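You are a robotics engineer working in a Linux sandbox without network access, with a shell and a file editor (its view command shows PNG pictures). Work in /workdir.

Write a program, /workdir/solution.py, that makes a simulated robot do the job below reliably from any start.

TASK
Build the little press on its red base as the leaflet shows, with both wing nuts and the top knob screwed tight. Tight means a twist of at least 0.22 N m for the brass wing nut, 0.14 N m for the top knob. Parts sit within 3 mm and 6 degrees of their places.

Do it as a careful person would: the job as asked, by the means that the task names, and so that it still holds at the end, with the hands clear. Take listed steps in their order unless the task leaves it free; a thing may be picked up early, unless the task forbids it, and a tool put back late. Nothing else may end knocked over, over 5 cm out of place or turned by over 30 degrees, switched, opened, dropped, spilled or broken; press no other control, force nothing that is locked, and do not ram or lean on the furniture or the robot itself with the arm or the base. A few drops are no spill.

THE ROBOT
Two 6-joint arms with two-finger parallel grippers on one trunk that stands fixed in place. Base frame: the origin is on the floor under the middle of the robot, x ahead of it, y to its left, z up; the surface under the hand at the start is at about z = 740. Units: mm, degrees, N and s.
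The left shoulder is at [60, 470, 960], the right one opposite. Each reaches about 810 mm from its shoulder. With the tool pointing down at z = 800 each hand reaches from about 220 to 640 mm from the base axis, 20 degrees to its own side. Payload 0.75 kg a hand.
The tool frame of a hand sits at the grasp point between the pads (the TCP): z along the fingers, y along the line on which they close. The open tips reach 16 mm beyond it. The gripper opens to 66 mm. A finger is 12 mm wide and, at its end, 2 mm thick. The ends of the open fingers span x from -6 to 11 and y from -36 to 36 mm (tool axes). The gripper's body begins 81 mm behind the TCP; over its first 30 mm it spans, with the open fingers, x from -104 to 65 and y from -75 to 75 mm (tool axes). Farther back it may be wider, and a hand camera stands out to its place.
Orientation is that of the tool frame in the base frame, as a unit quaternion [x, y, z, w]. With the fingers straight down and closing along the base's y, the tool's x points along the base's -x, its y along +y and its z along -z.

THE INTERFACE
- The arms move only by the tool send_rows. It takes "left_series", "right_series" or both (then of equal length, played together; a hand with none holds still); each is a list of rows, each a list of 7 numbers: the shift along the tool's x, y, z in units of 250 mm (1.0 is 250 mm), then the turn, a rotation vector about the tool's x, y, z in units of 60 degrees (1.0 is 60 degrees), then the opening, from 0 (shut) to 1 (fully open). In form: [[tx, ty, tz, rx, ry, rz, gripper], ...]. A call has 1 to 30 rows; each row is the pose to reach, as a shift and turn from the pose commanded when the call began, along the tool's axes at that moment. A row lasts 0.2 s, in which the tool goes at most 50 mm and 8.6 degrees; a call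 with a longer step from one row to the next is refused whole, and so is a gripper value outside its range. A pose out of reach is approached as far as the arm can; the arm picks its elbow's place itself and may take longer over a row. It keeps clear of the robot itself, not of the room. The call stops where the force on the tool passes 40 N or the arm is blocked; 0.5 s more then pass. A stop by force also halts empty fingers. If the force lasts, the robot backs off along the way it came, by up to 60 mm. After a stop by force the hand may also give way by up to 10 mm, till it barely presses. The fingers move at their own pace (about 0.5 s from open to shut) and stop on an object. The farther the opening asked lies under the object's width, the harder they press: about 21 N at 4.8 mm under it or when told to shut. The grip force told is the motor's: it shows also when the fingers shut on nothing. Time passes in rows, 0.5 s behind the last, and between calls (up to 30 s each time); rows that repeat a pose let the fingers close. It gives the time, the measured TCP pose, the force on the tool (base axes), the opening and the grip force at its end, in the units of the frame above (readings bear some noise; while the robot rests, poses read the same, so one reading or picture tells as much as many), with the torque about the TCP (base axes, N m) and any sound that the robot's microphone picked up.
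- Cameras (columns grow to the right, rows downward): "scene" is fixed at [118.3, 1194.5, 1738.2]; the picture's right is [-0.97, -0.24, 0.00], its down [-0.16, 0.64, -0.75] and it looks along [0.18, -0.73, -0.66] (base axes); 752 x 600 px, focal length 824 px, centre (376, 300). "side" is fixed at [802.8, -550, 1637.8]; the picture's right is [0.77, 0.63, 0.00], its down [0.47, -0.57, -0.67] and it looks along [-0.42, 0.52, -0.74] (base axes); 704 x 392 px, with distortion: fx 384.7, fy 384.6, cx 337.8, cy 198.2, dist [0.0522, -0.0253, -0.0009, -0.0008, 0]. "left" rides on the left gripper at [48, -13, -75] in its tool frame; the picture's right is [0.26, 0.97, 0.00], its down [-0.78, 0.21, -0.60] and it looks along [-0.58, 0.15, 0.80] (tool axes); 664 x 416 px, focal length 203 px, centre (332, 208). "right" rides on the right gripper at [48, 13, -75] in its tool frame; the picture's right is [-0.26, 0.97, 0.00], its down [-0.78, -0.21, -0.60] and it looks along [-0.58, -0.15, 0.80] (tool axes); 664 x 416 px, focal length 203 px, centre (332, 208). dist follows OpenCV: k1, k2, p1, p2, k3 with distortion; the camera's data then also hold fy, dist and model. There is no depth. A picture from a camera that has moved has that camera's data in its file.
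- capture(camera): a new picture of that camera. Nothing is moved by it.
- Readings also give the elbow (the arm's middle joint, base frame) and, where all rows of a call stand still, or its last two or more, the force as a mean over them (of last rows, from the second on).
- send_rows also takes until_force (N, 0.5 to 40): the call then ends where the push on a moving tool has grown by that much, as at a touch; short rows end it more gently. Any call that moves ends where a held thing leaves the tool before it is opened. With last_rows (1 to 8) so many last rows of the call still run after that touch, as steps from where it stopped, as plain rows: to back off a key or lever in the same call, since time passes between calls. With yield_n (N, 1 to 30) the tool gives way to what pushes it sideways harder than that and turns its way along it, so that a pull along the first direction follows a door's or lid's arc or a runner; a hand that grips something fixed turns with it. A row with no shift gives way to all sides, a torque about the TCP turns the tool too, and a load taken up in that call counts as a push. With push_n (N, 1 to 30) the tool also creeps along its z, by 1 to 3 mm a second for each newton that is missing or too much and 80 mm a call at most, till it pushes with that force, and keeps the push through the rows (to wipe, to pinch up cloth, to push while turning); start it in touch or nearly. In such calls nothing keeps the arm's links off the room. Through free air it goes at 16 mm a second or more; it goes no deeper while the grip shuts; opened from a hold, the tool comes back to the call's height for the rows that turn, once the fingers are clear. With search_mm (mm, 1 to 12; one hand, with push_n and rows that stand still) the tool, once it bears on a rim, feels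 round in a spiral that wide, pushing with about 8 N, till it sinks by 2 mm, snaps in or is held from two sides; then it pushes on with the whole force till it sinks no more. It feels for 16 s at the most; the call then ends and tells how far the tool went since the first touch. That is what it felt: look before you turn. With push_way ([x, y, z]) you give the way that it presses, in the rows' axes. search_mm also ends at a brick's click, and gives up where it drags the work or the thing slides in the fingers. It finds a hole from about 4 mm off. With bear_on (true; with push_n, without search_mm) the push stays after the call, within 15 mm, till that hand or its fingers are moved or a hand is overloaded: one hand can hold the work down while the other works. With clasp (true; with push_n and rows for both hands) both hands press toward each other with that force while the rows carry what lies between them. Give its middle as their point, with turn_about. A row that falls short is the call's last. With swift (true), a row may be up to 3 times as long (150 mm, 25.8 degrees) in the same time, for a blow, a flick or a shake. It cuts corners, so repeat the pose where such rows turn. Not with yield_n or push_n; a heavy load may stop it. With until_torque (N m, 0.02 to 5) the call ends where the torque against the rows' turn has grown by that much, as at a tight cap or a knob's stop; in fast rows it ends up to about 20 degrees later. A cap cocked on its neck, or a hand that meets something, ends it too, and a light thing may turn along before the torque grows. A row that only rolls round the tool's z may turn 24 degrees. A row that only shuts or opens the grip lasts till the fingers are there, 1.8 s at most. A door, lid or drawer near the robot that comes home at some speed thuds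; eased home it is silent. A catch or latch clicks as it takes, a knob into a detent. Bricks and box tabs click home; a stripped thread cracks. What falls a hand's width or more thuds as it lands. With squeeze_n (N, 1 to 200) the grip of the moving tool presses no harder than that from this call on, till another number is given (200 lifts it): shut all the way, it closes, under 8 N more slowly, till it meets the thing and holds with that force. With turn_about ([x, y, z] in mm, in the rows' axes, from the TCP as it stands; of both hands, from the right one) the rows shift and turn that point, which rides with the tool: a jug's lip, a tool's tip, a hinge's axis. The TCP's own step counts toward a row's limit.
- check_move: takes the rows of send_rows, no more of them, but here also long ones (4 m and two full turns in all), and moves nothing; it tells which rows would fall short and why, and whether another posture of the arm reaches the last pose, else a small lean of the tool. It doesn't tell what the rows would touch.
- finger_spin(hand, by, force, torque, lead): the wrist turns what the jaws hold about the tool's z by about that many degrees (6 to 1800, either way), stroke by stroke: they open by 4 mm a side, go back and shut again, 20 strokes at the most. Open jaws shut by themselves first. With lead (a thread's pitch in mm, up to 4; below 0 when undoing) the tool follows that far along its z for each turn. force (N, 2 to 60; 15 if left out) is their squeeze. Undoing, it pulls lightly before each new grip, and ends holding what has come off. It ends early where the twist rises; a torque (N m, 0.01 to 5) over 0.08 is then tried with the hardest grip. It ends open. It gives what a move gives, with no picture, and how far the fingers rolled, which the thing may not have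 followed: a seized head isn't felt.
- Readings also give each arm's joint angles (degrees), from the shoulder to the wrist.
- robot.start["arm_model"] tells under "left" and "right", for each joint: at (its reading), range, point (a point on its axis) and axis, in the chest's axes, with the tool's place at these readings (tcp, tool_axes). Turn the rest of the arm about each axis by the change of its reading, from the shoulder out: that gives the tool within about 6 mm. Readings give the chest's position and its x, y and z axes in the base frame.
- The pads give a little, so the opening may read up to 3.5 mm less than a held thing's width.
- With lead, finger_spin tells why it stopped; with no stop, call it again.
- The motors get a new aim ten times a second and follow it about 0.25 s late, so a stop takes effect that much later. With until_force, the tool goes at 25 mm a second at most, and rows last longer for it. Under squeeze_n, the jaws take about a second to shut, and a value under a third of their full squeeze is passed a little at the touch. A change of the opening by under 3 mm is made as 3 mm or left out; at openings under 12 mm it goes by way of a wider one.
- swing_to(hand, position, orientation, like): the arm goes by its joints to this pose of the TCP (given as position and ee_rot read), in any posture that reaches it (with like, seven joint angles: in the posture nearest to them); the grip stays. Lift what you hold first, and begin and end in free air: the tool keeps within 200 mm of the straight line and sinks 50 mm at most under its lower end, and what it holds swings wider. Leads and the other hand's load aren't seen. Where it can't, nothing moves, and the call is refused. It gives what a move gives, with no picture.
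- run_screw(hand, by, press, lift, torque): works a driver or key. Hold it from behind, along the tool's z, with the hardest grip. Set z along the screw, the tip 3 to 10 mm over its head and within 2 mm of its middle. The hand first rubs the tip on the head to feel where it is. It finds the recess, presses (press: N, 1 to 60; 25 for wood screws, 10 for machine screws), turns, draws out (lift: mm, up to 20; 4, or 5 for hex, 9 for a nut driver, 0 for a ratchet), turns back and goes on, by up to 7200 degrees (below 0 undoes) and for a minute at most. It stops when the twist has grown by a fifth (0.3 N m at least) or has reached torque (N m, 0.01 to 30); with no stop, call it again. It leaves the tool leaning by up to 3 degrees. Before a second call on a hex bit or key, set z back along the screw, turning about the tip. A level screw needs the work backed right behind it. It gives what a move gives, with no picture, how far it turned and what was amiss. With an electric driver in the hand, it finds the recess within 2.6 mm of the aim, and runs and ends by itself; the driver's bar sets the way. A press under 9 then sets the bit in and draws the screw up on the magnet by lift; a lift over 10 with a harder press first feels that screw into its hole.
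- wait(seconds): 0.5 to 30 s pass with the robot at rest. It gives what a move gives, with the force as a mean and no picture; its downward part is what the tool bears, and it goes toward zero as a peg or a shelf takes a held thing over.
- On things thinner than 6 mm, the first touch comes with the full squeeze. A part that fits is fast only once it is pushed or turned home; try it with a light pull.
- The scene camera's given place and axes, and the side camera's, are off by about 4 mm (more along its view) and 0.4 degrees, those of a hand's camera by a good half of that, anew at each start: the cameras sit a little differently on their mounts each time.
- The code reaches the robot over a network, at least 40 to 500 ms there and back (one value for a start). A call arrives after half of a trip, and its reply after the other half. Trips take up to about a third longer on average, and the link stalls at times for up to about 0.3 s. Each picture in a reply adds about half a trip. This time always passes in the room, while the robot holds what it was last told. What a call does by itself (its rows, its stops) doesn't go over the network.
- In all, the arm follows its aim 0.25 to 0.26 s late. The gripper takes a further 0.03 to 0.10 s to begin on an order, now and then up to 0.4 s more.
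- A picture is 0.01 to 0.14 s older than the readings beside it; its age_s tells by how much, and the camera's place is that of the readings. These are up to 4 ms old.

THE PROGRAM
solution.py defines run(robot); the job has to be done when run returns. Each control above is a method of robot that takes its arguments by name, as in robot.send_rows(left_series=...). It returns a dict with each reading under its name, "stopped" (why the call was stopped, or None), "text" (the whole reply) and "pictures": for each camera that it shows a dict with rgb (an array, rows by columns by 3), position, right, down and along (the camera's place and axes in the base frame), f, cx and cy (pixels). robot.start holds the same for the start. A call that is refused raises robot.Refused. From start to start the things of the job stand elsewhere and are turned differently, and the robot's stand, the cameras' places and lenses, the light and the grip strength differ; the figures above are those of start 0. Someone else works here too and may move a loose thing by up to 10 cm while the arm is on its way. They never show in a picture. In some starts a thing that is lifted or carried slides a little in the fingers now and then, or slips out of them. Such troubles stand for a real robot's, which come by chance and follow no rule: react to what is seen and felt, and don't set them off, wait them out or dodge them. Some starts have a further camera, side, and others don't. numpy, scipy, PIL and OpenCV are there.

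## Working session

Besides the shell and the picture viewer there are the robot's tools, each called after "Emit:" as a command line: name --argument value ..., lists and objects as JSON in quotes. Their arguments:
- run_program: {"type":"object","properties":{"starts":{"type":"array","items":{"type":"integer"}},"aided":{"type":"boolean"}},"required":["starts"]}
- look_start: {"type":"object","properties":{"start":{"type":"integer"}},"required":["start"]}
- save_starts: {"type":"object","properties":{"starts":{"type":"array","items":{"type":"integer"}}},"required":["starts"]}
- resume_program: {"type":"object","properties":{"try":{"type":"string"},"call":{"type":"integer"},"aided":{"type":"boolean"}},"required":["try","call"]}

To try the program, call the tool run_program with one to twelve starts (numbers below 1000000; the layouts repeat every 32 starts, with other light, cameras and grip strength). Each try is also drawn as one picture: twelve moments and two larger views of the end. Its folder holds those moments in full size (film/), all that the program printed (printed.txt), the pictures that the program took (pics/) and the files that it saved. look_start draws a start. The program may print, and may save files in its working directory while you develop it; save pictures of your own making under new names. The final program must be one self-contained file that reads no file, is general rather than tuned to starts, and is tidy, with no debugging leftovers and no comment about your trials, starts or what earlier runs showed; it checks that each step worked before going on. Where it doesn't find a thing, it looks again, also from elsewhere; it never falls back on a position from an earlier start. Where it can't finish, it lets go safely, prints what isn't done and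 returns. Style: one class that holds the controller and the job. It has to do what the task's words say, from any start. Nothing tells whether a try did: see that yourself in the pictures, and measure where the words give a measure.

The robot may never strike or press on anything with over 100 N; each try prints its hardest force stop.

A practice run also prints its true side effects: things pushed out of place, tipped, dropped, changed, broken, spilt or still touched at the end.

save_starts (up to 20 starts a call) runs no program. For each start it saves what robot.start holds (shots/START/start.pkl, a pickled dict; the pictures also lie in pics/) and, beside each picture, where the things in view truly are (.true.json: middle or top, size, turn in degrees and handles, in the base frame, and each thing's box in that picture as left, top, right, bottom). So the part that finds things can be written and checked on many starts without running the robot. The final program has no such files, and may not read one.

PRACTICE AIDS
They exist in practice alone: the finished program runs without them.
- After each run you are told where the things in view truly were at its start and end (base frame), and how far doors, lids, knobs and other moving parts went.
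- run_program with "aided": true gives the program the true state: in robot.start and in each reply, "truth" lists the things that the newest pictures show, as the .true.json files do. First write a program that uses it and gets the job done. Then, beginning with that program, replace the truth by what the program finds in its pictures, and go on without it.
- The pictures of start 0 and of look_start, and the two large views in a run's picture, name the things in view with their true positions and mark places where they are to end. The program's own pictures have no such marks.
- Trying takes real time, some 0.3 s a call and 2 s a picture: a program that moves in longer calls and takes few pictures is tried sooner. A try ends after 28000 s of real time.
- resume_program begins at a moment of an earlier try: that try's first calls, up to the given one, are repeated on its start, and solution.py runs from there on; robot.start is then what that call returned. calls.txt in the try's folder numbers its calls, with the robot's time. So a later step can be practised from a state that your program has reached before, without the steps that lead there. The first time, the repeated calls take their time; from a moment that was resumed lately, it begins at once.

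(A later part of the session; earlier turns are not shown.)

View /workdir/runs/003_start5/pics/000_scene.png

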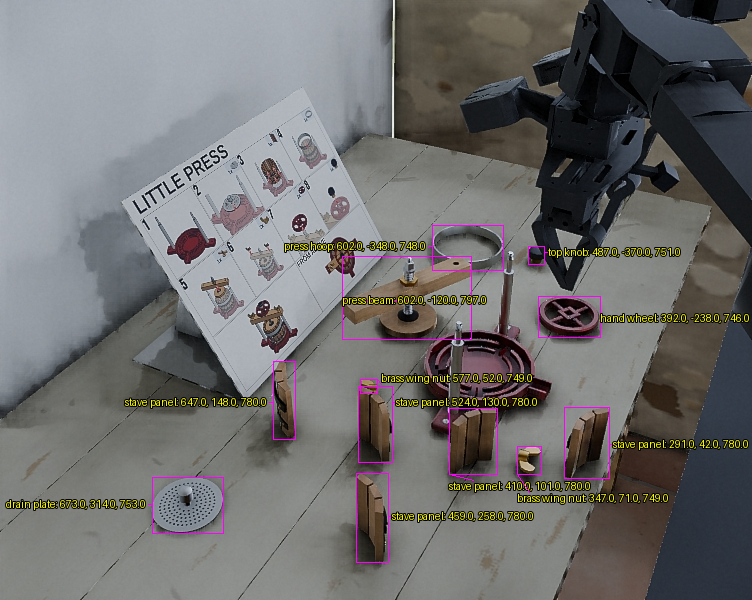

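```bash
cd /workdir && cat > dev/common.py <<'EOF'
import pickle, json, glob, cv2, numpy as np
def load(i): return pickle.load(open(f'/workdir/shots/{i}/start.pkl','rb'))
def truth(i):
    T={}
    for f in glob.glob(f'/workdir/shots/{i}/pics/*.true.json'):
        for t in json.load(open(f))['things']:
            T[(t['name'],tuple(t['centre']))]=t
    return [T[k] for k in sorted(T)]
def proj(c,P):
    P=np.asarray(P,float)-c['position']
    x=P@c['right'];y=P@c['down'];z=P@c['along']
    x=x/z;y=y/z
    if 'dist' in c:
        k1,k2,p1,p2,k3=c['dist'];r2=x*x+y*y
        d=1+k1*r2+k2*r2*r2+k3*r2**3
        x,y=x*d+2*p1*x*y+p2*(r2+2*x*x),y*d+p1*(r2+2*y*y)+2*p2*x*y
    return np.stack([c['f']*x+c['cx'],c.get('fy',c['f'])*y+c['cy']],-1)
def ortho(c,x0,x1,y0,y1,z,res):
    xs=np.arange(x1,x0,-res);ys=np.arange(y1,y0,-res)
    X,Y=np.meshgrid(xs,ys,indexing='ij')
    uv=proj(c,np.stack([X,Y,np.full_like(X,z,dtype=float)],-1)).astype(np.float32)
    return cv2.remap(c['rgb'],uv[...,0],uv[...,1],cv2.INTER_CUBIC)
EOF
python3 -c "
import sys; sys.path.insert(0,'dev')
from common import *
ims=[]
for i in range(20):
    s=load(i)
    ims.append(ortho(s['pictures']['side' if i%2 else 'scene'],150,950,-750,750,740,3)[...,::-1])
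cv2.imwrite('view/c.png',np.vstack([np.hstack(ims[i*4:i*4+4]) for i in range(5)]))
"
```

```text
(no output)
```

View /workdir/view/c.png

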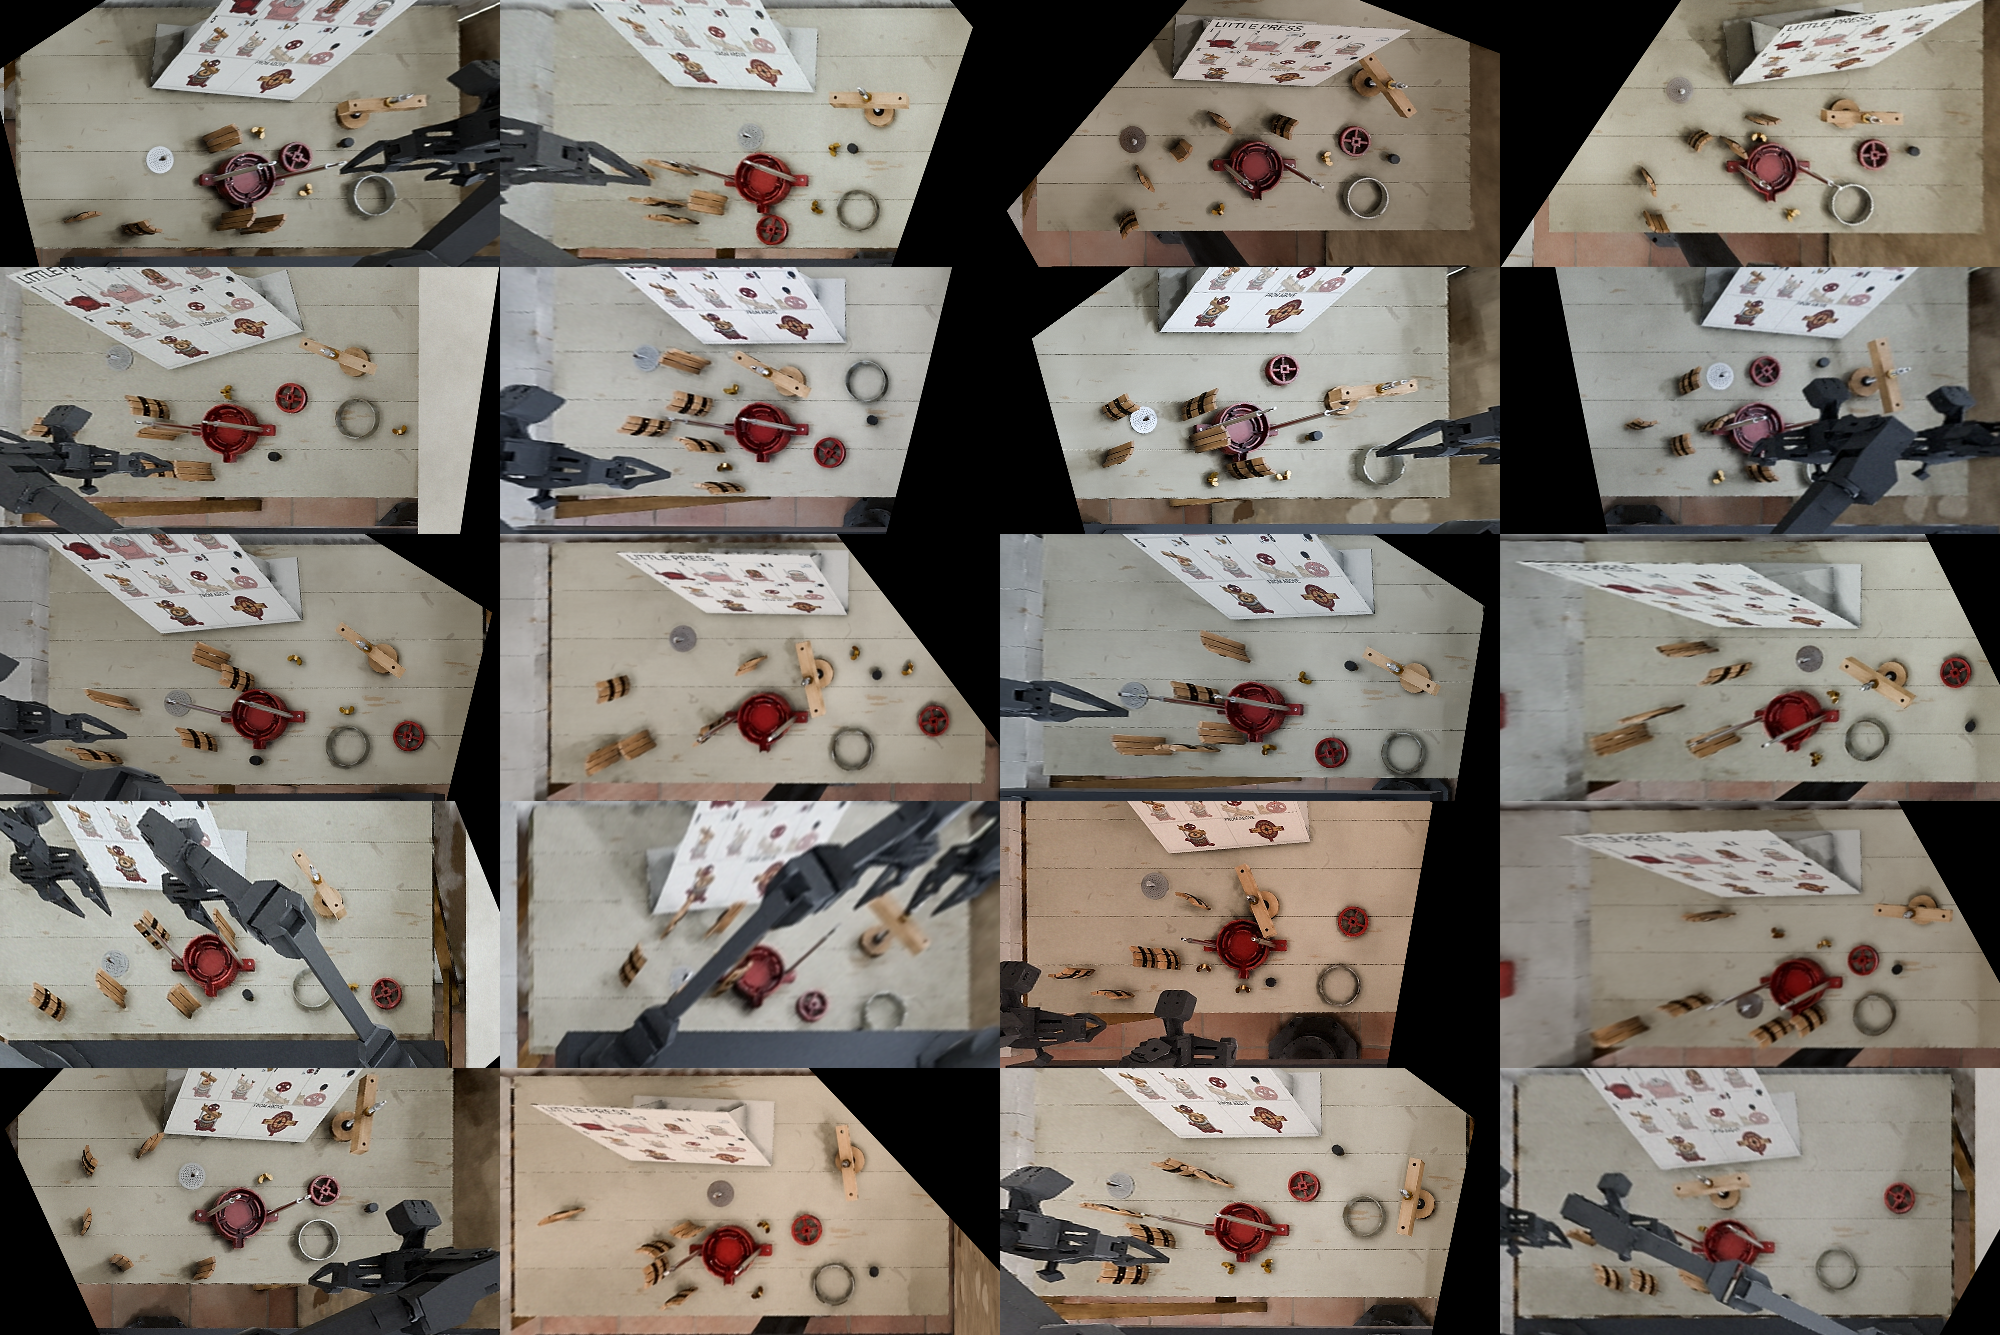

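```bash
cd /workdir && python3 -c "
import sys; sys.path.insert(0,'dev')
from common import *
for i in range(20):
    s=load(i)
    out=[]
    for cam in ('scene','side'):
        o=ortho(s['pictures'][cam],300,600,-250,250,760,1).astype(float)
        m=((o[...,0]>1.35*o[...,1])&(o[...,2]>0.75*o[...,1])&(o[...,0]>25)).astype(np.float32)
        k=np.zeros((151,151),np.float32);cv2.circle(k,(75,75),72,1,-1)
        r=cv2.filter2D(m,-1,k/k.sum(),borderType=cv2.BORDER_CONSTANT)
        a,b=np.unravel_index(r.argmax(),r.shape)
        out.append((600-a,250-b,round(float(r.max()),2)))
    x,y,_=max(out,key=lambda t:t[2])
    L=s['arm_model']['left']['point'][1];R=s['arm_model']['right']['point'][1]
    print(i,[tuple(map(float,o)) for o in out],L,R,round(np.hypot(x-L[0],y-L[1])),round(np.hypot(x-R[0],y-R[1])))
    print('     ',' '.join('%s:%d/%d'%(t['name'].split()[-1],np.hypot(t['centre'][0]-60,t['centre'][1]-470),np.hypot(t['centre'][0]-60,t['centre'][1]+470)) for t in truth(i)))
"
```

```text
0 [(410.0, 40.0, 0.54), (419.0, 61.0, 0.57)] [60.0, 470.0, 0.0] [60.0, -470.0, 0.0] 544 641
      nut:681/462 nut:674/681 plate:449/862 wheel:710/552 beam:920/576 hoop:851/333 panel:217/871 panel:489/540 panel:428/617 panel:247/1042 panel:562/763 knob:846/508
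1 [(417.0, -58.0, 0.61), (407.0, -63.0, 0.69)] [60.0, 470.0, 0.0] [60.0, -470.0, 0.0] 636 535
      nut:723/379 nut:848/491 plate:672/675 wheel:574/451 beam:1021/560 hoop:835/299 panel:365/695 panel:368/747 panel:474/620 panel:407/867 panel:472/759 knob:898/468
2 [(458.0, -18.0, 0.74), (451.0, -8.0, 0.81)] [60.0, 470.0, 0.0] [60.0, -470.0, 0.0] 618 605
      nut:451/636 nut:803/489 plate:488/956 wheel:901/500 beam:1035/659 hoop:854/335 panel:261/886 panel:397/888 panel:515/830 panel:748/662 panel:644/794 knob:970/425
3 [(465.0, -43.0, 0.45), (450.0, -43.0, 0.85)] [60.0, 470.0, 0.0] [60.0, -470.0, 0.0] 644 578
      nut:646/434 nut:692/663 plate:677/925 wheel:940/449 beam:932/591 hoop:817/340 panel:309/802 panel:403/863 panel:618/715 panel:574/806 panel:728/712 knob:1044/450
4 [(452.0, 36.0, 0.65), (462.0, 32.0, 0.65)] [60.0, 470.0, 0.0] [60.0, -470.0, 0.0] 585 640
      nut:1001/399 nut:652/741 plate:619/1066 wheel:772/605 beam:988/623 hoop:903/459 panel:440/656 panel:377/745 panel:461/792 panel:402/1078 panel:506/862 knob:637/504
5 [(452.0, -33.0, 0.4), (459.0, -72.0, 0.81)] [60.0, 470.0, 0.0] [60.0, -470.0, 0.0] 673 564
      nut:491/612 nut:664/734 plate:632/995 wheel:781/405 beam:801/645 hoop:981/555 panel:486/561 panel:508/669 panel:451/830 panel:575/758 panel:669/852 knob:942/438
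6 [(453.0, 74.0, 0.23), (454.0, 27.0, 0.8)] [60.0, 470.0, 0.0] [60.0, -470.0, 0.0] 593 634
      nut:434/640 nut:616/463 plate:457/901 wheel:806/693 beam:881/529 hoop:894/308 panel:497/592 panel:319/952 panel:471/731 panel:452/1001 panel:533/810 knob:746/481
7 [(471.0, 14.0, 0.76), (462.0, 11.0, 0.51)] [60.0, 470.0, 0.0] [60.0, -470.0, 0.0] 614 635
      nut:446/628 nut:836/600 plate:672/795 wheel:764/717 beam:965/556 hoop:738/380 panel:534/543 panel:419/783 panel:421/917 panel:532/731 panel:591/861 knob:895/652
8 [(396.0, -63.0, 0.71), (413.0, -68.0, 0.59)] [60.0, 470.0, 0.0] [60.0, -470.0, 0.0] 630 528
      nut:854/404 nut:806/611 plate:470/784 wheel:996/291 beam:1021/525 hoop:816/310 panel:243/895 panel:459/634 panel:403/904 panel:658/640 panel:650/741 knob:553/484
9 [(413.0, -38.0, 0.33), (415.0, -51.0, 0.8)] [60.0, 470.0, 0.0] [60.0, -470.0, 0.0] 630 549
      nut:1061/491 nut:951/562 plate:639/890 wheel:1071/347 beam:828/548 hoop:817/302 panel:254/904 panel:329/822 panel:495/648 panel:455/950 panel:712/680 knob:974/485
10 [(420.0, -62.0, 0.79), (416.0, -52.0, 0.44)] [60.0, 470.0, 0.0] [60.0, -470.0, 0.0] 642 544
      nut:595/455 nut:787/526 plate:413/886 wheel:762/307 beam:1072/446 hoop:969/224 panel:434/618 panel:334/744 panel:533/554 panel:545/667 panel:695/698 knob:925/497
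11 [(404.0, -154.0, 0.81), (417.0, -166.0, 0.79)] [60.0, 470.0, 0.0] [60.0, -470.0, 0.0] 713 467
      nut:712/346 nut:837/460 plate:833/593 wheel:1192/503 beam:1018/471 hoop:877/302 panel:517/592 panel:341/830 panel:445/782 panel:667/681 panel:654/806 knob:1185/381
12 [(442.0, 102.0, 0.86), (451.0, 103.0, 0.61)] [60.0, 470.0, 0.0] [60.0, -470.0, 0.0] 530 688
      nut:847/363 nut:704/752 plate:413/955 wheel:939/320 beam:922/628 hoop:743/425 panel:274/1054 panel:408/686 panel:318/893 panel:518/859 panel:636/697 knob:566/553
13 [(413.0, -27.0, 0.28), (416.0, -10.0, 0.9)] [60.0, 470.0, 0.0] [60.0, -470.0, 0.0] 598 582
      nut:560/703 nut:645/683 plate:435/758 wheel:695/395 beam:946/465 hoop:883/250 panel:314/782 panel:482/641 panel:358/924 panel:601/760 panel:533/871 knob:731/642
14 [(519.0, 24.0, 0.52), (520.0, 6.0, 0.58)] [60.0, 470.0, 0.0] [60.0, -470.0, 0.0] 653 662
      nut:562/574 nut:517/705 plate:659/970 wheel:946/542 beam:774/702 hoop:820/380 panel:329/885 panel:365/1013 panel:487/787 panel:458/847 panel:669/831 knob:646/518
15 [(414.0, -141.0, 0.71), (413.0, -146.0, 0.58)] [60.0, 470.0, 0.0] [60.0, -470.0, 0.0] 706 483
      nut:832/527 nut:742/631 plate:537/556 wheel:908/437 beam:1138/569 hoop:880/274 panel:258/840 panel:610/434 panel:725/368 panel:441/690 panel:676/782 knob:994/393
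16 [(505.0, 54.0, 0.77), (514.0, 38.0, 0.78)] [60.0, 470.0, 0.0] [60.0, -470.0, 0.0] 627 681
      nut:988/336 nut:752/710 plate:638/864 wheel:856/585 beam:1028/741 hoop:756/470 panel:421/692 panel:313/922 panel:420/1057 panel:592/1132 panel:657/1018 knob:938/487
17 [(411.0, 54.0, 0.53), (398.0, 63.0, 0.56)] [60.0, 470.0, 0.0] [60.0, -470.0, 0.0] 529 631
      nut:549/491 nut:669/593 plate:645/757 wheel:765/504 beam:990/638 hoop:769/327 panel:370/688 panel:378/775 panel:434/805 panel:525/753 panel:467/1089 knob:894/303
18 [(463.0, -6.0, 0.67), (463.0, -2.0, 0.69)] [60.0, 470.0, 0.0] [60.0, -470.0, 0.0] 621 618
      nut:507/595 nut:609/499 plate:539/1008 wheel:830/609 beam:1096/480 hoop:931/457 panel:308/823 panel:442/794 panel:462/930 panel:673/766 panel:646/837 knob:979/663
19 [(421.0, 31.0, 0.82), (417.0, 53.0, 0.78)] [60.0, 470.0, 0.0] [60.0, -470.0, 0.0] 568 618
      nut:491/544 nut:520/722 plate:486/1000 wheel:1042/496 beam:643/742 hoop:783/353 panel:402/655 panel:298/791 panel:261/895 panel:422/780 panel:368/993 knob:612/407
```

```bash
cd /workdir
cat > dev/lib0.py <<'EOF'
import pickle, time
import numpy as np, cv2
from scipy.spatial.transform import Rotation as Rot
DOWN=np.diag([-1.,1,-1])
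def rot(axis,deg): return Rot.from_rotvec(np.radians(deg)*np.asarray(axis,float)/np.linalg.norm(axis)).as_matrix()
class Dev:
    def __init__(s,robot):
        s.r=robot; s.last=robot.start; s.log=[]
        s.cmd={h:s.meas(h) for h in('left','right')}
        s.grip={'left':1.,'right':1.}
    def meas(s,h): return np.array(s.last[h+'_position']),Rot.from_quat(s.last[h+'_ee_rot']).as_matrix()
    def go(s,h,p,R,grip=None,step=40,astep=7.5,hold=1,**kw):
        p=np.array(p,float)
        if grip is not None: s.grip[h]=grip
        while True:
            p0,R0=s.cmd[h]
            d=R0.T@(p-p0); w=Rot.from_matrix(R0.T@R).as_rotvec(degrees=True)
            n=int(max(1,np.ceil(np.linalg.norm(d)/step),np.ceil(np.linalg.norm(w)/astep)))
            m=min(n,30-hold)
            rows=[[*(d*k/n/250),*(w*k/n/60),s.grip[h]] for k in range(1,m+1)]
            rows+=[rows[-1]]*hold
            s.last=s.r.send_rows(**{h+'_series':[[float(v) for v in r] for r in rows]},**kw)
            s.cmd[h]=(p0+R0@d*m/n,R0@Rot.from_rotvec(w*m/n,degrees=True).as_matrix())
            if m==n or s.last['stopped']: break
        pm,Rm=s.meas(h)
        print(h,'cmd',s.cmd[h][0].round(1),'err',(pm-s.cmd[h][0]).round(1),Rot.from_matrix(Rm@s.cmd[h][1].T).as_rotvec(degrees=True).round(1),'F',s.last[h+'_contact_force'],'t',s.last['time_s'],s.last['stopped'])
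        return s.last
    def snap(s,cam,tag=''):
        r=s.r.capture(camera=cam); s.last=r
        r=dict(r); r['tag']=tag; r['cam']=cam; r['cmd']=dict(s.cmd); s.log.append(r); return r
    def save(s):
        pickle.dump(s.log,open('log.pkl','wb'))
EOF
cat > dev/e1.py <<'EOF'
def run(robot):
    import os
    print(os.getcwd(), os.path.exists('/workdir/dev/lib0.py'), os.cpu_count())
    d=Dev(robot)
    T={}
    for t in robot.start['truth']['things'] if isinstance(robot.start['truth'],dict) else robot.start['truth']:
        T.setdefault(t['name'],[]).append(t)
    print(T)
    d.go('right',[340,-330,1050],DOWN)
    print(d.last['text']); print([k for k in d.last], list(d.last['pictures']))
    B=np.array([413,55,760.])
    def view(h,target,dist,yaw,tilt,tag):
        R=rot([0,0,1],yaw)@rot([0,1,0],-tilt)@DOWN
        c=np.array([48,-13 if h=='left' else 13,-75.])
        v=np.array([-0.30,0.08 if h=='left' else -0.08,0.95])
        p=np.array(target)-R@(c+v*dist)
        d.go(h,p,R); d.snap(h,tag)
    view('left',B,300,-50,0,'base')
    view('left',B,240,-50,0,'base')
    view('left',B,240,-10,0,'base')
    view('left',B,170,0,0,'base')
    view('left',B,130,0,0,'base')
    view('left',B,300,0,0,'base')
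    view('left',B,260,-90,0,'base')
    view('left',B+[0,0,50],240,-50,30,'base')
    d.go('left',[500,150,1050],DOWN)
    d.go('left',[690,100,960],rot([0,0,1],-25)@rot([0,1,0],-35)@DOWN); d.snap('left','leaflet')
    d.go('left',[500,250,1000],DOWN)
    view('left',[471,288,750],130,0,0,'plate')
    view('left',[471,288,750],150,-40,35,'plate')
    d.go('left',[400,350,1000],DOWN)
    view('left',[296,545,790],150,10,0,'stave')
    view('left',[296,545,790],150,100,0,'stave')
    d.go('left',[400,450,1000],DOWN)
    view('left',[258,379,790],150,-30,0,'stave')
    d.go('left',[400,350,1000],DOWN)
    view('left',[517,142,780],170,-66,35,'stave')
    d.go('left',[400,350,1050],DOWN)
    view('right',[361,-326,748],170,0,0,'hoop')
    d.go('right',[400,-250,950],DOWN)
    view('right',[377,-133,749],120,45,0,'nut')
    view('right',[377,-133,749],120,90,30,'nut')
    view('right',[476,-106,746],130,45,0,'wheel')
    view('right',[515,-244,751],125,45,0,'knob')
    view('right',[515,-244,751],130,20,35,'knob')
    d.go('right',[450,-274,950],DOWN)
    view('right',[602,-274,820],170,4,0,'beam')
    view('right',[602,-274,800],170,4,40,'beam')
    d.go('right',[400,-300,1050],DOWN)
    d.snap('scene')
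    d.save()
EOF
cat dev/lib0.py dev/e1.py > solution.py
```

```text
(no output)
```

Emit:
run_program --starts '[0]' --aided true

```text
start 0: the program ran to its end; ended at 71 s after 57 calls; force stops 0; side effects: none; picture: runs/004_start0/film.png
truly, at the start (base frame, mm): drain plate middle [471.0, 288.0, 753.0], turned -15.0 degrees; stave panel middle [270.0, 28.0, 780.0], turned -128.0 degrees; stave panel middle [517.0, 142.0, 780.0], turned -66.0 degrees; stave panel middle [296.0, 545.0, 780.0], turned 10.0 degrees; stave panel middle [285.0, 105.0, 780.0], turned -111.0 degrees; stave panel middle [258.0, 379.0, 780.0], turned 150.0 degrees; press hoop middle [361.0, -326.0, 748.0], turned -128.0 degrees; press beam middle [602.0, -274.0, 797.0], turned -86.0 degrees; hand wheel middle [476.0, -106.0, 746.0], turned 157.0 degrees; brass wing nut middle [377.0, -133.0, 749.0], turned 135.0 degrees; brass wing nut middle [549.0, 5.0, 749.0], turned -129.0 degrees; top knob middle [515.0, -244.0, 751.0], turned 50.0 degrees
truly, at the end (base frame, mm): drain plate middle [471.0, 288.0, 753.0], turned -15.0 degrees; stave panel middle [270.0, 28.0, 780.0], turned -128.0 degrees; stave panel middle [517.0, 142.0, 780.0], turned -66.0 degrees; stave panel middle [296.0, 545.0, 780.0], turned 10.0 degrees; stave panel middle [285.0, 105.0, 780.0], turned -111.0 degrees; stave panel middle [258.0, 379.0, 780.0], turned 150.0 degrees; press hoop middle [361.0, -326.0, 748.0], turned -128.0 degrees; press beam middle [602.0, -274.0, 797.0], turned -86.0 degrees; hand wheel middle [476.0, -106.0, 746.0], turned 157.0 degrees; brass wing nut middle [377.0, -133.0, 749.0], turned 135.0 degrees; brass wing nut middle [549.0, 5.0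, 749.0], turned -129.0 degrees; top knob middle [515.0, -244.0, 751.0], turned 50.0 degrees
7 125.5 930.5] err [ 0.6 -0.5 -6.2] [0.7 0.6 0.2] F [9.4, -8.6, -1.9] t 17.5 None
left cmd [ 500.  150. 1050.] err [-6.2 -2.1 -5.1] [-0.6 -1.7 -2.3] F [3.5, -2.0, 2.2] t 20.0 None
left cmd [690. 100. 960.] err [-170.8   39.4   65.5] [ 6.7 28.2 18. ] F [-4.2, 4.0, 1.9] t 21.0 None
left cmd [ 500.  250. 1000.] err [-62.2 -73.8  85.1] [2.3 9.5 4.9] F [17.8, -13.8, 6.5] t 22.5 None
left cmd [480.  290.6 798.5] err [-101.3  -70.6   97.6] [2.2 9.4 5.2] F [10.0, -7.4, -0.9] t 24.5 None
left cmd [443.9 312.1 807. ] err [-100.9  -73.7  105.4] [2.  9.5 5. ] F [9.5, -6.8, -1.9] t 27.0 None
left cmd [ 400.  350. 1000.] err [-73.8 -79.3 114.7] [1.7 8.8 4.9] F [-8.4, 5.4, -7.7] t 29.4 None
left cmd [298.8 546.5 857.5] err [-109.8  -90.6  139.6] [0.9 9.1 5.1] F [6.2, -0.6, 4.0] t 31.6 None
left cmd [294.5 547.8 857.5] err [-110.3  -88.9  140.3] [1.1 8.7 5.2] F [6.6, -0.6, 1.2] t 35.1 None
left cmd [ 400.  450. 1000.] err [-82.9 -79.2 117. ] [1.5 9.1 5.9] F [-7.2, 2.1, -8.1] t 38.8 None
left cmd [261.1 378.4 857.5] err [-93.5 -91.1 140.5] [1.9 9.  5.2] F [5.7, -6.0, 4.0] t 40.7 None
left cmd [ 400.  350. 1000.] err [-75.9 -80.8 113.2] [1.6 9.2 4.9] F [-8.0, 5.3, -8.1] t 42.9 None
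left cmd [495.3 189.3 849.1] err [-83.6 -67.5  99.9] [1.9 8.8 5.4] F [-0.1, -0.5, 4.4] t 45.6 None
left cmd [ 400.  350. 1050.] err [-66.2 -81.5 113. ] [1.5 9.1 4.9] F [-8.9, 5.9, -9.2] t 48.5 None
right cmd [ 358.  -325.4  834.5] err [0.8 3.8 4.9] [ 0.8 -0.5 -0.1] F [1.5, 1.3, 4.8] t 50.5 None
right cmd [ 400. -250.  950.] err [-2.4 -1.5  0.1] [ 0.6  0.1 -0.2] F [-10.4, -7.3, -2.4] t 52.1 None
right cmd [ 387.9 -126.9  788. ] err [-2.9  0.2  3.5] [ 0.1  0.  -0.3] F [-8.7, -9.0, 4.5] t 54.3 None
right cmd [ 380.4 -142.1  788.8] err [ 0.7  2.2 -1.8] [ 0.2  0.2 -0.1] F [6.9, 4.9, -3.7] t 56.8 None
right cmd [ 484.2 -101.5  794.5] err [-1.   0.3  1.6] [ 0.4  0.  -0.2] F [-16.2, -14.1, 1.0] t 59.3 None
right cmd [ 524.5 -238.7  794.8] err [-4.   1.2 -8.4] [-0.2  1.1 -0.4] F [18.4, 9.0, -5.2] t 60.9 None
right cmd [ 496.7 -253.4  795.9] err [-0.3  0.1 -5.4] [ 0.4  1.2 -1. ] F [8.9, 6.3, -8.8] t 63.0 None
right cmd [ 450. -274.  950.] err [-4.  -1.3 -8.4] [0.  1.1 0.2] F [-1.6, 0.0, -7.2] t 65.4 None
right cmd [ 599.  -273.6  906.5] err [-1.5  1.1  3.2] [ 0.6  0.4 -0.1] F [-25.8, -9.2, -4.8] t 67.0 None
right cmd [ 544.2 -277.4  864.3] err [-0.6 -0.5 -8.2] [ 0.3  0.9 -0.5] F [11.9, 6.8, -6.6] t 69.0 None
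right cmd [ 400. -300. 1050.] err [ 0.3 -0.8 -8.9] [ 0.1  0.9 -0.1] F [1.0, 1.3, -7.0] t 71.1 None
```

```bash
cd /workdir; ls runs/004_start0 runs/004_start0/pics | head -40; cut -c1-400 runs/004_start0/printed.txt | head -42; head -12 runs/004_start0/calls.txt | cut -c1-200;  sed -n 18,26p runs/004_start0/calls.txt | cut -c1-300
```

```text
runs/004_start0:
calls.txt
film
film.png
log.pkl
pics
printed.txt
solution.py

runs/004_start0/pics:
000_left.json
000_left.png
000_right.json
000_right.png
000_scene.json
000_scene.png
000_side.json
000_side.png
003_left.json
003_left.png
006_left.json
006_left.png
008_left.json
008_left.png
010_left.json
010_left.png
012_left.json
012_left.png
015_left.json
015_left.png
017_left.json
017_left.png
020_left.json
020_left.png
023_left.json
023_left.png
027_left.json
027_left.png
029_left.json
029_left.png
/workdir/runs/004_start0 True 2
{'drain plate': [{'name': 'drain plate', 'centre': [471.0, 288.0, 753.0], 'size': [80.0, 80.0, 27.0], 'yaw': -15.0, 'tilt': 0, 'foot_top_z': [740.0, 767.0]}], 'stave panel': [{'name': 'stave panel', 'centre': [270.0, 28.0, 780.0], 'size': [19.0, 61.0, 80.0], 'yaw': -128.0, 'tilt': 0, 'foot_top_z': [740.0, 820.0]}, {'name': 'stave panel', 'centre': [517.0, 142.0, 780.0], 'size': [19.0, 61.0, 80.0],
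right cmd [ 340. -330. 1050.] err [ 0.7  1.8 -1.1] [ 0.5  0.  -0.5] F [10.8, 6.2, 2.3] t 2.2 None
time_s: 2.2
left_position: [322.7, 265.6, 1132.4]
left_ee_rot: [0.001, 1.0, 0.004, -0.005]
left_contact_force: [-4.2, 3.5, -4.7]
left_ft_torque: [-0.24, -0.19, -0.05]
left_finger_gap: 65.9
left_grasp_force: 0.0
left_joint angles: [37.9, -3.0, 0.0, 79.6, 0.0, 104.2, 37.8]
left_elbow: [95.0, 442.9, 1263.0]
right_position: [340.7, -328.2, 1048.9]
right_ee_rot: [0.004, 1.0, 0.004, 0.0]
right_contact_force: [10.8, 6.2, 2.3]
right_ft_torque: [0.05, -0.37, -0.04]
right_finger_gap: 65.9
right_grasp_force: 0.1
right_joint angles: [26.5, -8.5, 0.0, 101.8, 0.4, 86.6, 26.9]
right_elbow: [73.1, -464.0, 1265.9]
right joints allow a turn about the tool's z of: [140.0, -200.0]
chest position: [0.2, 0.1, 959.9]
chest axes: [[1.0, 0.0, 0.0], [0.0, 1.0, 0.0], [0.0, 0.0, 1.0]]
['stopped', 'text', 'time_s', 'left_position', 'left_ee_rot', 'left_contact_force', 'left_ft_torque', 'left_finger_gap', 'left_grasp_force', 'left_joint angles', 'left_elbow', 'right_position', 'right_ee_rot', 'right_contact_force', 'right_ft_torque', 'right_finger_gap', 'right_grasp_force', 'right_joint angles', 'right_elbow', "right joints allow a turn about the tool's z of", 'chest position', '
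left cmd [377.6  80.1 970. ] err [-1.3  1.   0.4] [ 0.6  0.1 -0.1] F [-10.4, 11.3, -2.2] t 4.4 None
left cmd [392.8  69.4 913. ] err [ 1.2 -1.5  3.9] [-0.1 -0.2 -0.1] F [-0.2, -0.2, 4.6] t 5.7 None
left cmd [388.3  53.1 913. ] err [0.8 1.8 0. ] [ 0.4  0.1 -0.2] F [-10.9, 14.6, -1.5] t 7.8 None
left cmd [410.   54.4 846.5] err [2.5 1.6 0.8] [ 0.2  0.2 -0.1] F [-10.6, 13.7, -0.6] t 9.0 None
left cmd [422.   57.6 808.5] err [-2.3 -1.   0.8] [ 0.6  0.5 -0.3] F [-11.4, 12.2, 2.7] t 10.1 None
left cmd [371.  44. 970.] err [  1.5  -0.6 -15.9] [ 1.5  0.8 -0. ] F [0.3, 0.2, -6.9] t 12.0 None
left cmd [405.2  85.  932. ] err [ -0.4  -0.9 -11. ] [1.3 0.6 0.3] F [14.3, -16.3, 0.9] t 15.2 None
left cmd [345.7 125.5 930.5] err [ 0.6 -0.5 -6.2] [0.7 0.6 0.2] F [9.4, -8.6, -1.9] t 17.5 None
left cmd [ 500.  150. 1050.] err [-6.2 -2.1 -5.1] [-0.6 -1.7 -2.3] F [3.5, -2.0, 2.2] t 20.0 None
left cmd [690. 100. 960.] err [-170.8   39.4   65.5] [ 6.7 28.2 18. ] F [-4.2, 4.0, 1.9] t 21.0 None
left cmd [ 500.  250. 1000.] err [-62.2 -73.8  85.1] [2.3 9.5 4.9] F [17.8, -13.8, 6.5] t 22.5 None
left cmd [480.  290.6 798.5] err [-101.3  -70.6   97.6] [2.2 9.4 5.2] F [10.0, -7.4, -0.9] t 24.5 None
left cmd [443.9 312.1 807. ] err [-100.9  -73.7  105.4] [2.  9.5 5. ] F [9.5, -6.8, -1.9] t 27.0 None
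left cmd [ 400.  350. 1000.] err [-73.8 -79.3 114.7] [1.7 8.8 4.9] F [-8.4, 5.4, -7.7] t 29.4 None
left cmd [298.8 546.5 857.5] err [-109.8  -90.6  139.6] [0.9 9.1 5.1] F [6.2, -0.6, 4.0] t 31.6 None
left cmd [294.5 547.8 857.5] err [-110.3  -88.9  140.3] [1.1 8.7 5.2] F [6.6, -0.6, 1.2] t 35.1 None
left cmd [ 400.  450. 1000.] err [-82.9 -79.2 117. ] [1.5 9.1 5.9] F [-7.2, 2.1, -8.1] t 38.8 None
left cmd [261.1 378.4 857.5] err [-93.5 -91.1 140.5] [1.9 9.  5.2] F [5.7, -6.0, 4.0] t 40.7 None
1 2.2 s send_rows
2 4.4 s send_rows
3 4.5 s capture
4 5.7 s send_rows
5 5.7 s capture
6 7.8 s send_rows
7 7.8 s capture
8 9.0 s send_rows
9 9.1 s capture
10 10.1 s send_rows
11 10.2 s capture
12 12.0 s send_rows
18 20.0 s send_rows
19 21.0 s send_rows
20 21.1 s capture
21 22.5 s send_rows
22 24.5 s send_rows
23 24.6 s capture
24 27.0 s send_rows
25 27.0 s capture
26 29.4 s send_rows
```

```bash
cd /workdir && cat >> dev/common.py <<'EOF'
def sheet(ims,cols,path,scale=1):
    ims=[cv2.resize(i,None,fx=scale,fy=scale,interpolation=cv2.INTER_CUBIC) if scale!=1 else i for i in ims]
    h=max(i.shape[0] for i in ims);w=max(i.shape[1] for i in ims)
    ims=[cv2.copyMakeBorder(np.ascontiguousarray(i),0,h-i.shape[0],0,w-i.shape[1],cv2.BORDER_CONSTANT) for i in ims]
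    while len(ims)%cols: ims.append(np.zeros_like(ims[0]))
    cv2.imwrite('/workdir/view/'+path,np.vstack([np.hstack(ims[i:i+cols]) for i in range(0,len(ims),cols)])[...,::-1])
def gam(im,g=0.7): return (255*(im/255.)**g).astype(np.uint8)
EOF
python3 -c "
import sys; sys.path.insert(0,'dev')
from common import *
L=pickle.load(open('runs/004_start0/log.pkl','rb'))
print([(i,r['tag']) for i,r in enumerate(L)])
im=lambda i:L[i]['pictures'][L[i]['cam']]['rgb']
sheet([im(i) for i in (0,2,3,4,7,8)],2,'a.png')
sheet([gam(im(4))[0:280,150:520]],1,'b.png',3.5)
"
```

```text
[(0, 'base'), (1, 'base'), (2, 'base'), (3, 'base'), (4, 'base'), (5, 'base'), (6, 'base'), (7, 'base'), (8, 'leaflet'), (9, 'plate'), (10, 'plate'), (11, 'stave'), (12, 'stave'), (13, 'stave'), (14, 'stave'), (15, 'hoop'), (16, 'nut'), (17, 'nut'), (18, 'wheel'), (19, 'knob'), (20, 'knob'), (21, 'beam'), (22, 'beam'), (23, '')]
```

View /workdir/view/a.png

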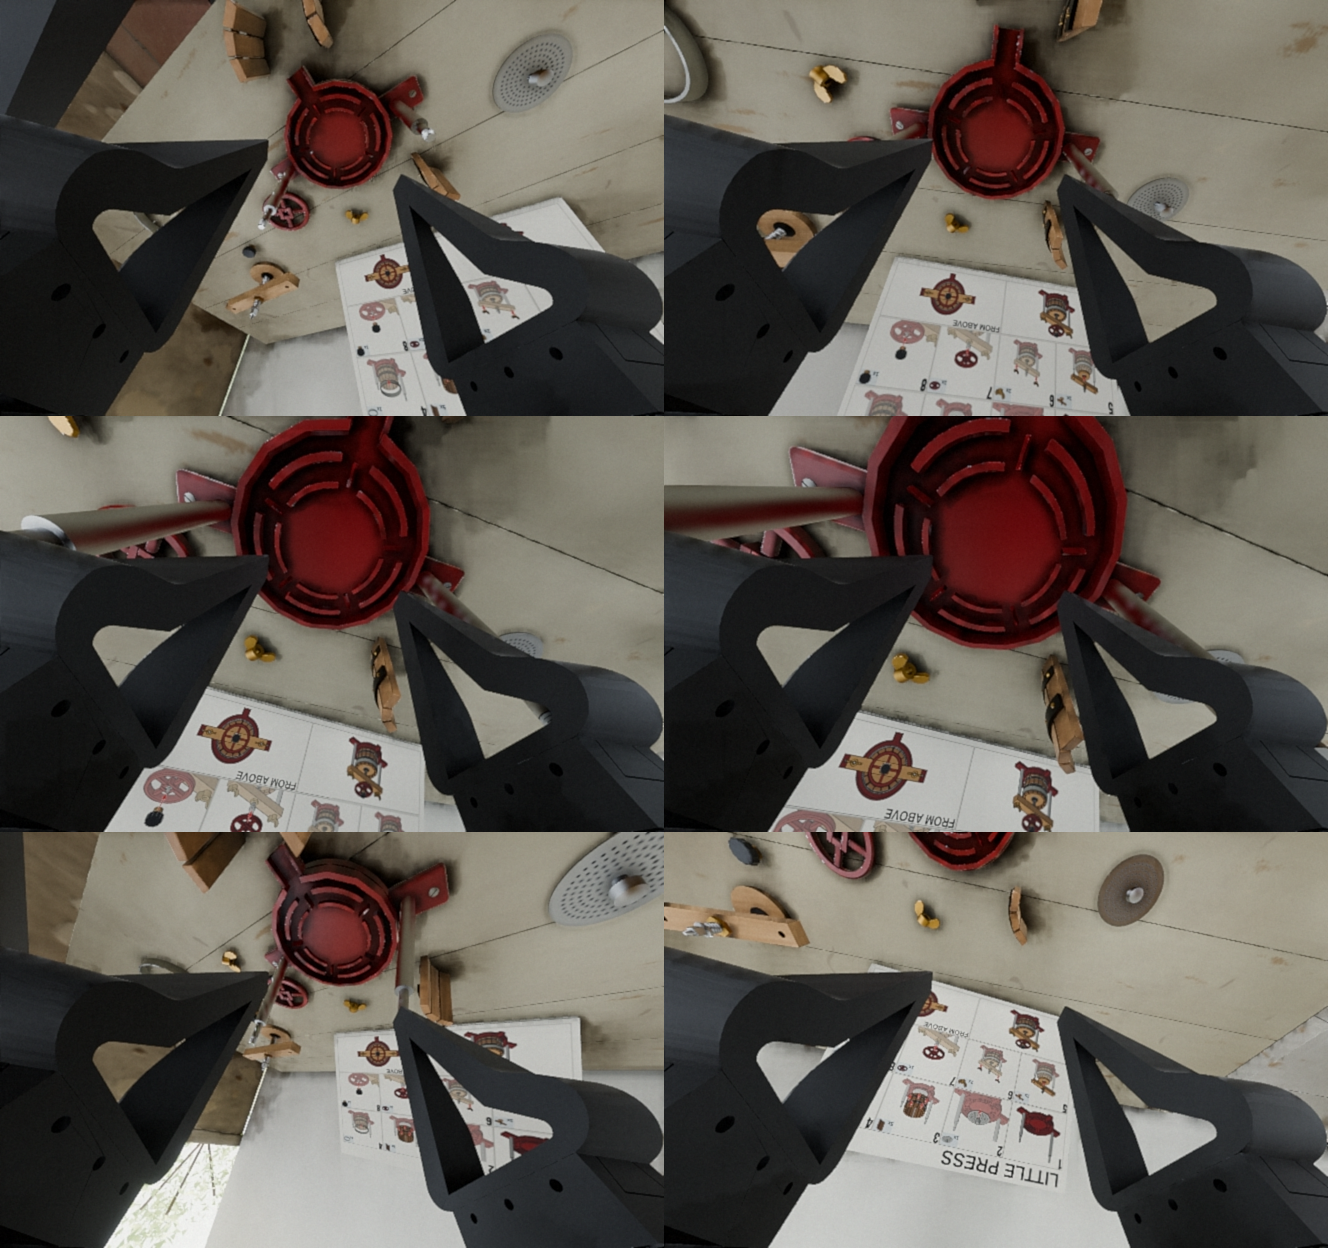

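View /workdir/view/b.png

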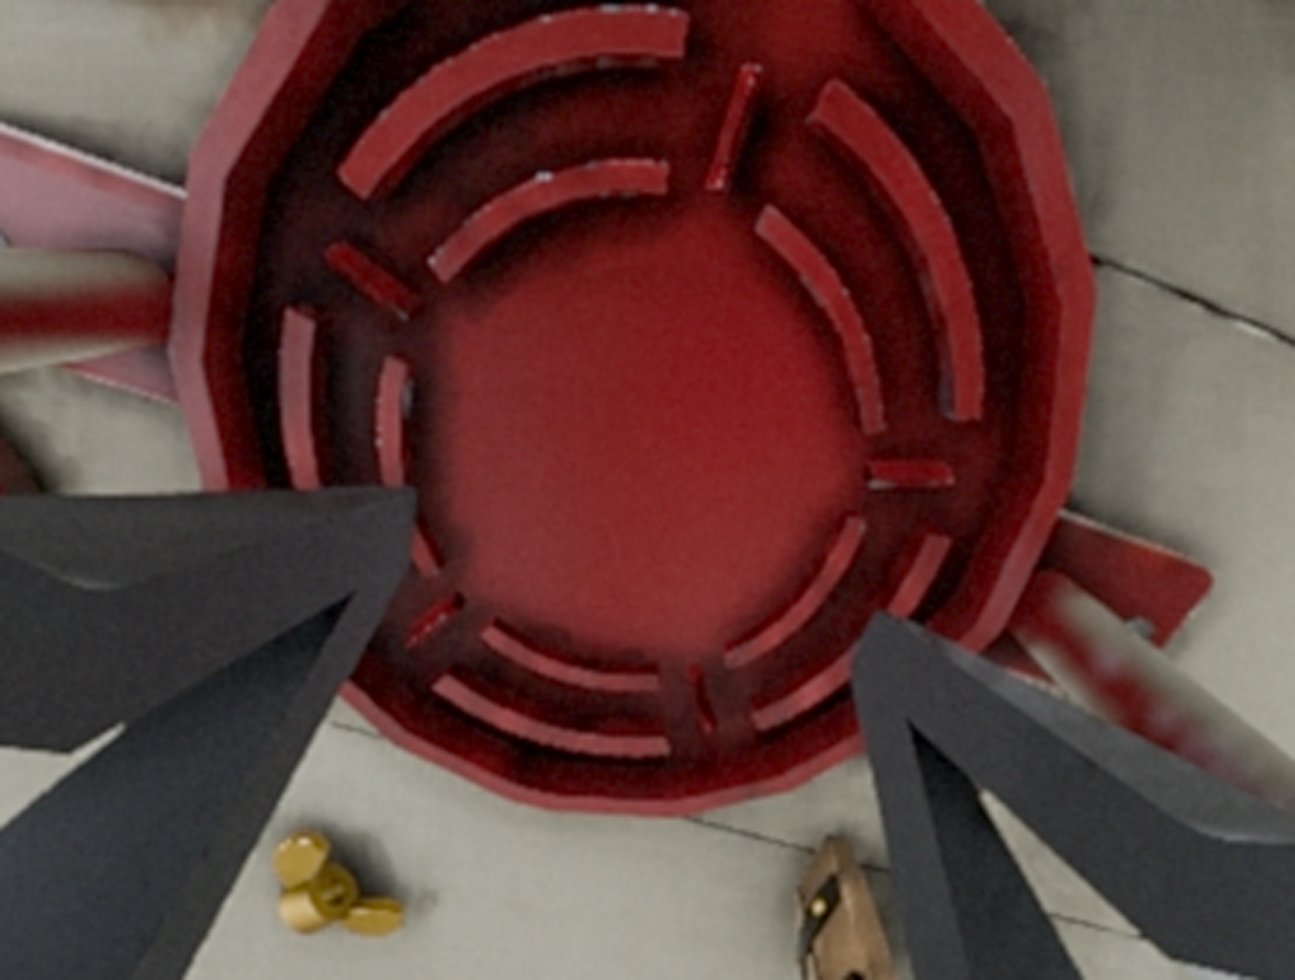

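```bash
cd /workdir && python3 -c "
import sys; sys.path.insert(0,'dev')
from common import *
L=pickle.load(open('runs/004_start0/log.pkl','rb'))
im=lambda i:L[i]['pictures'][L[i]['cam']]['rgb']
sheet([gam(im(i))[40:200,250:410] for i in (16,17,18,19,20)]+[gam(im(15))[20:180,220:380]],3,'a.png',3.5)
sheet([gam(im(i))[0:300,130:530] for i in (21,22)],2,'b.png',2.2)
"
```

```text
(no output)
```

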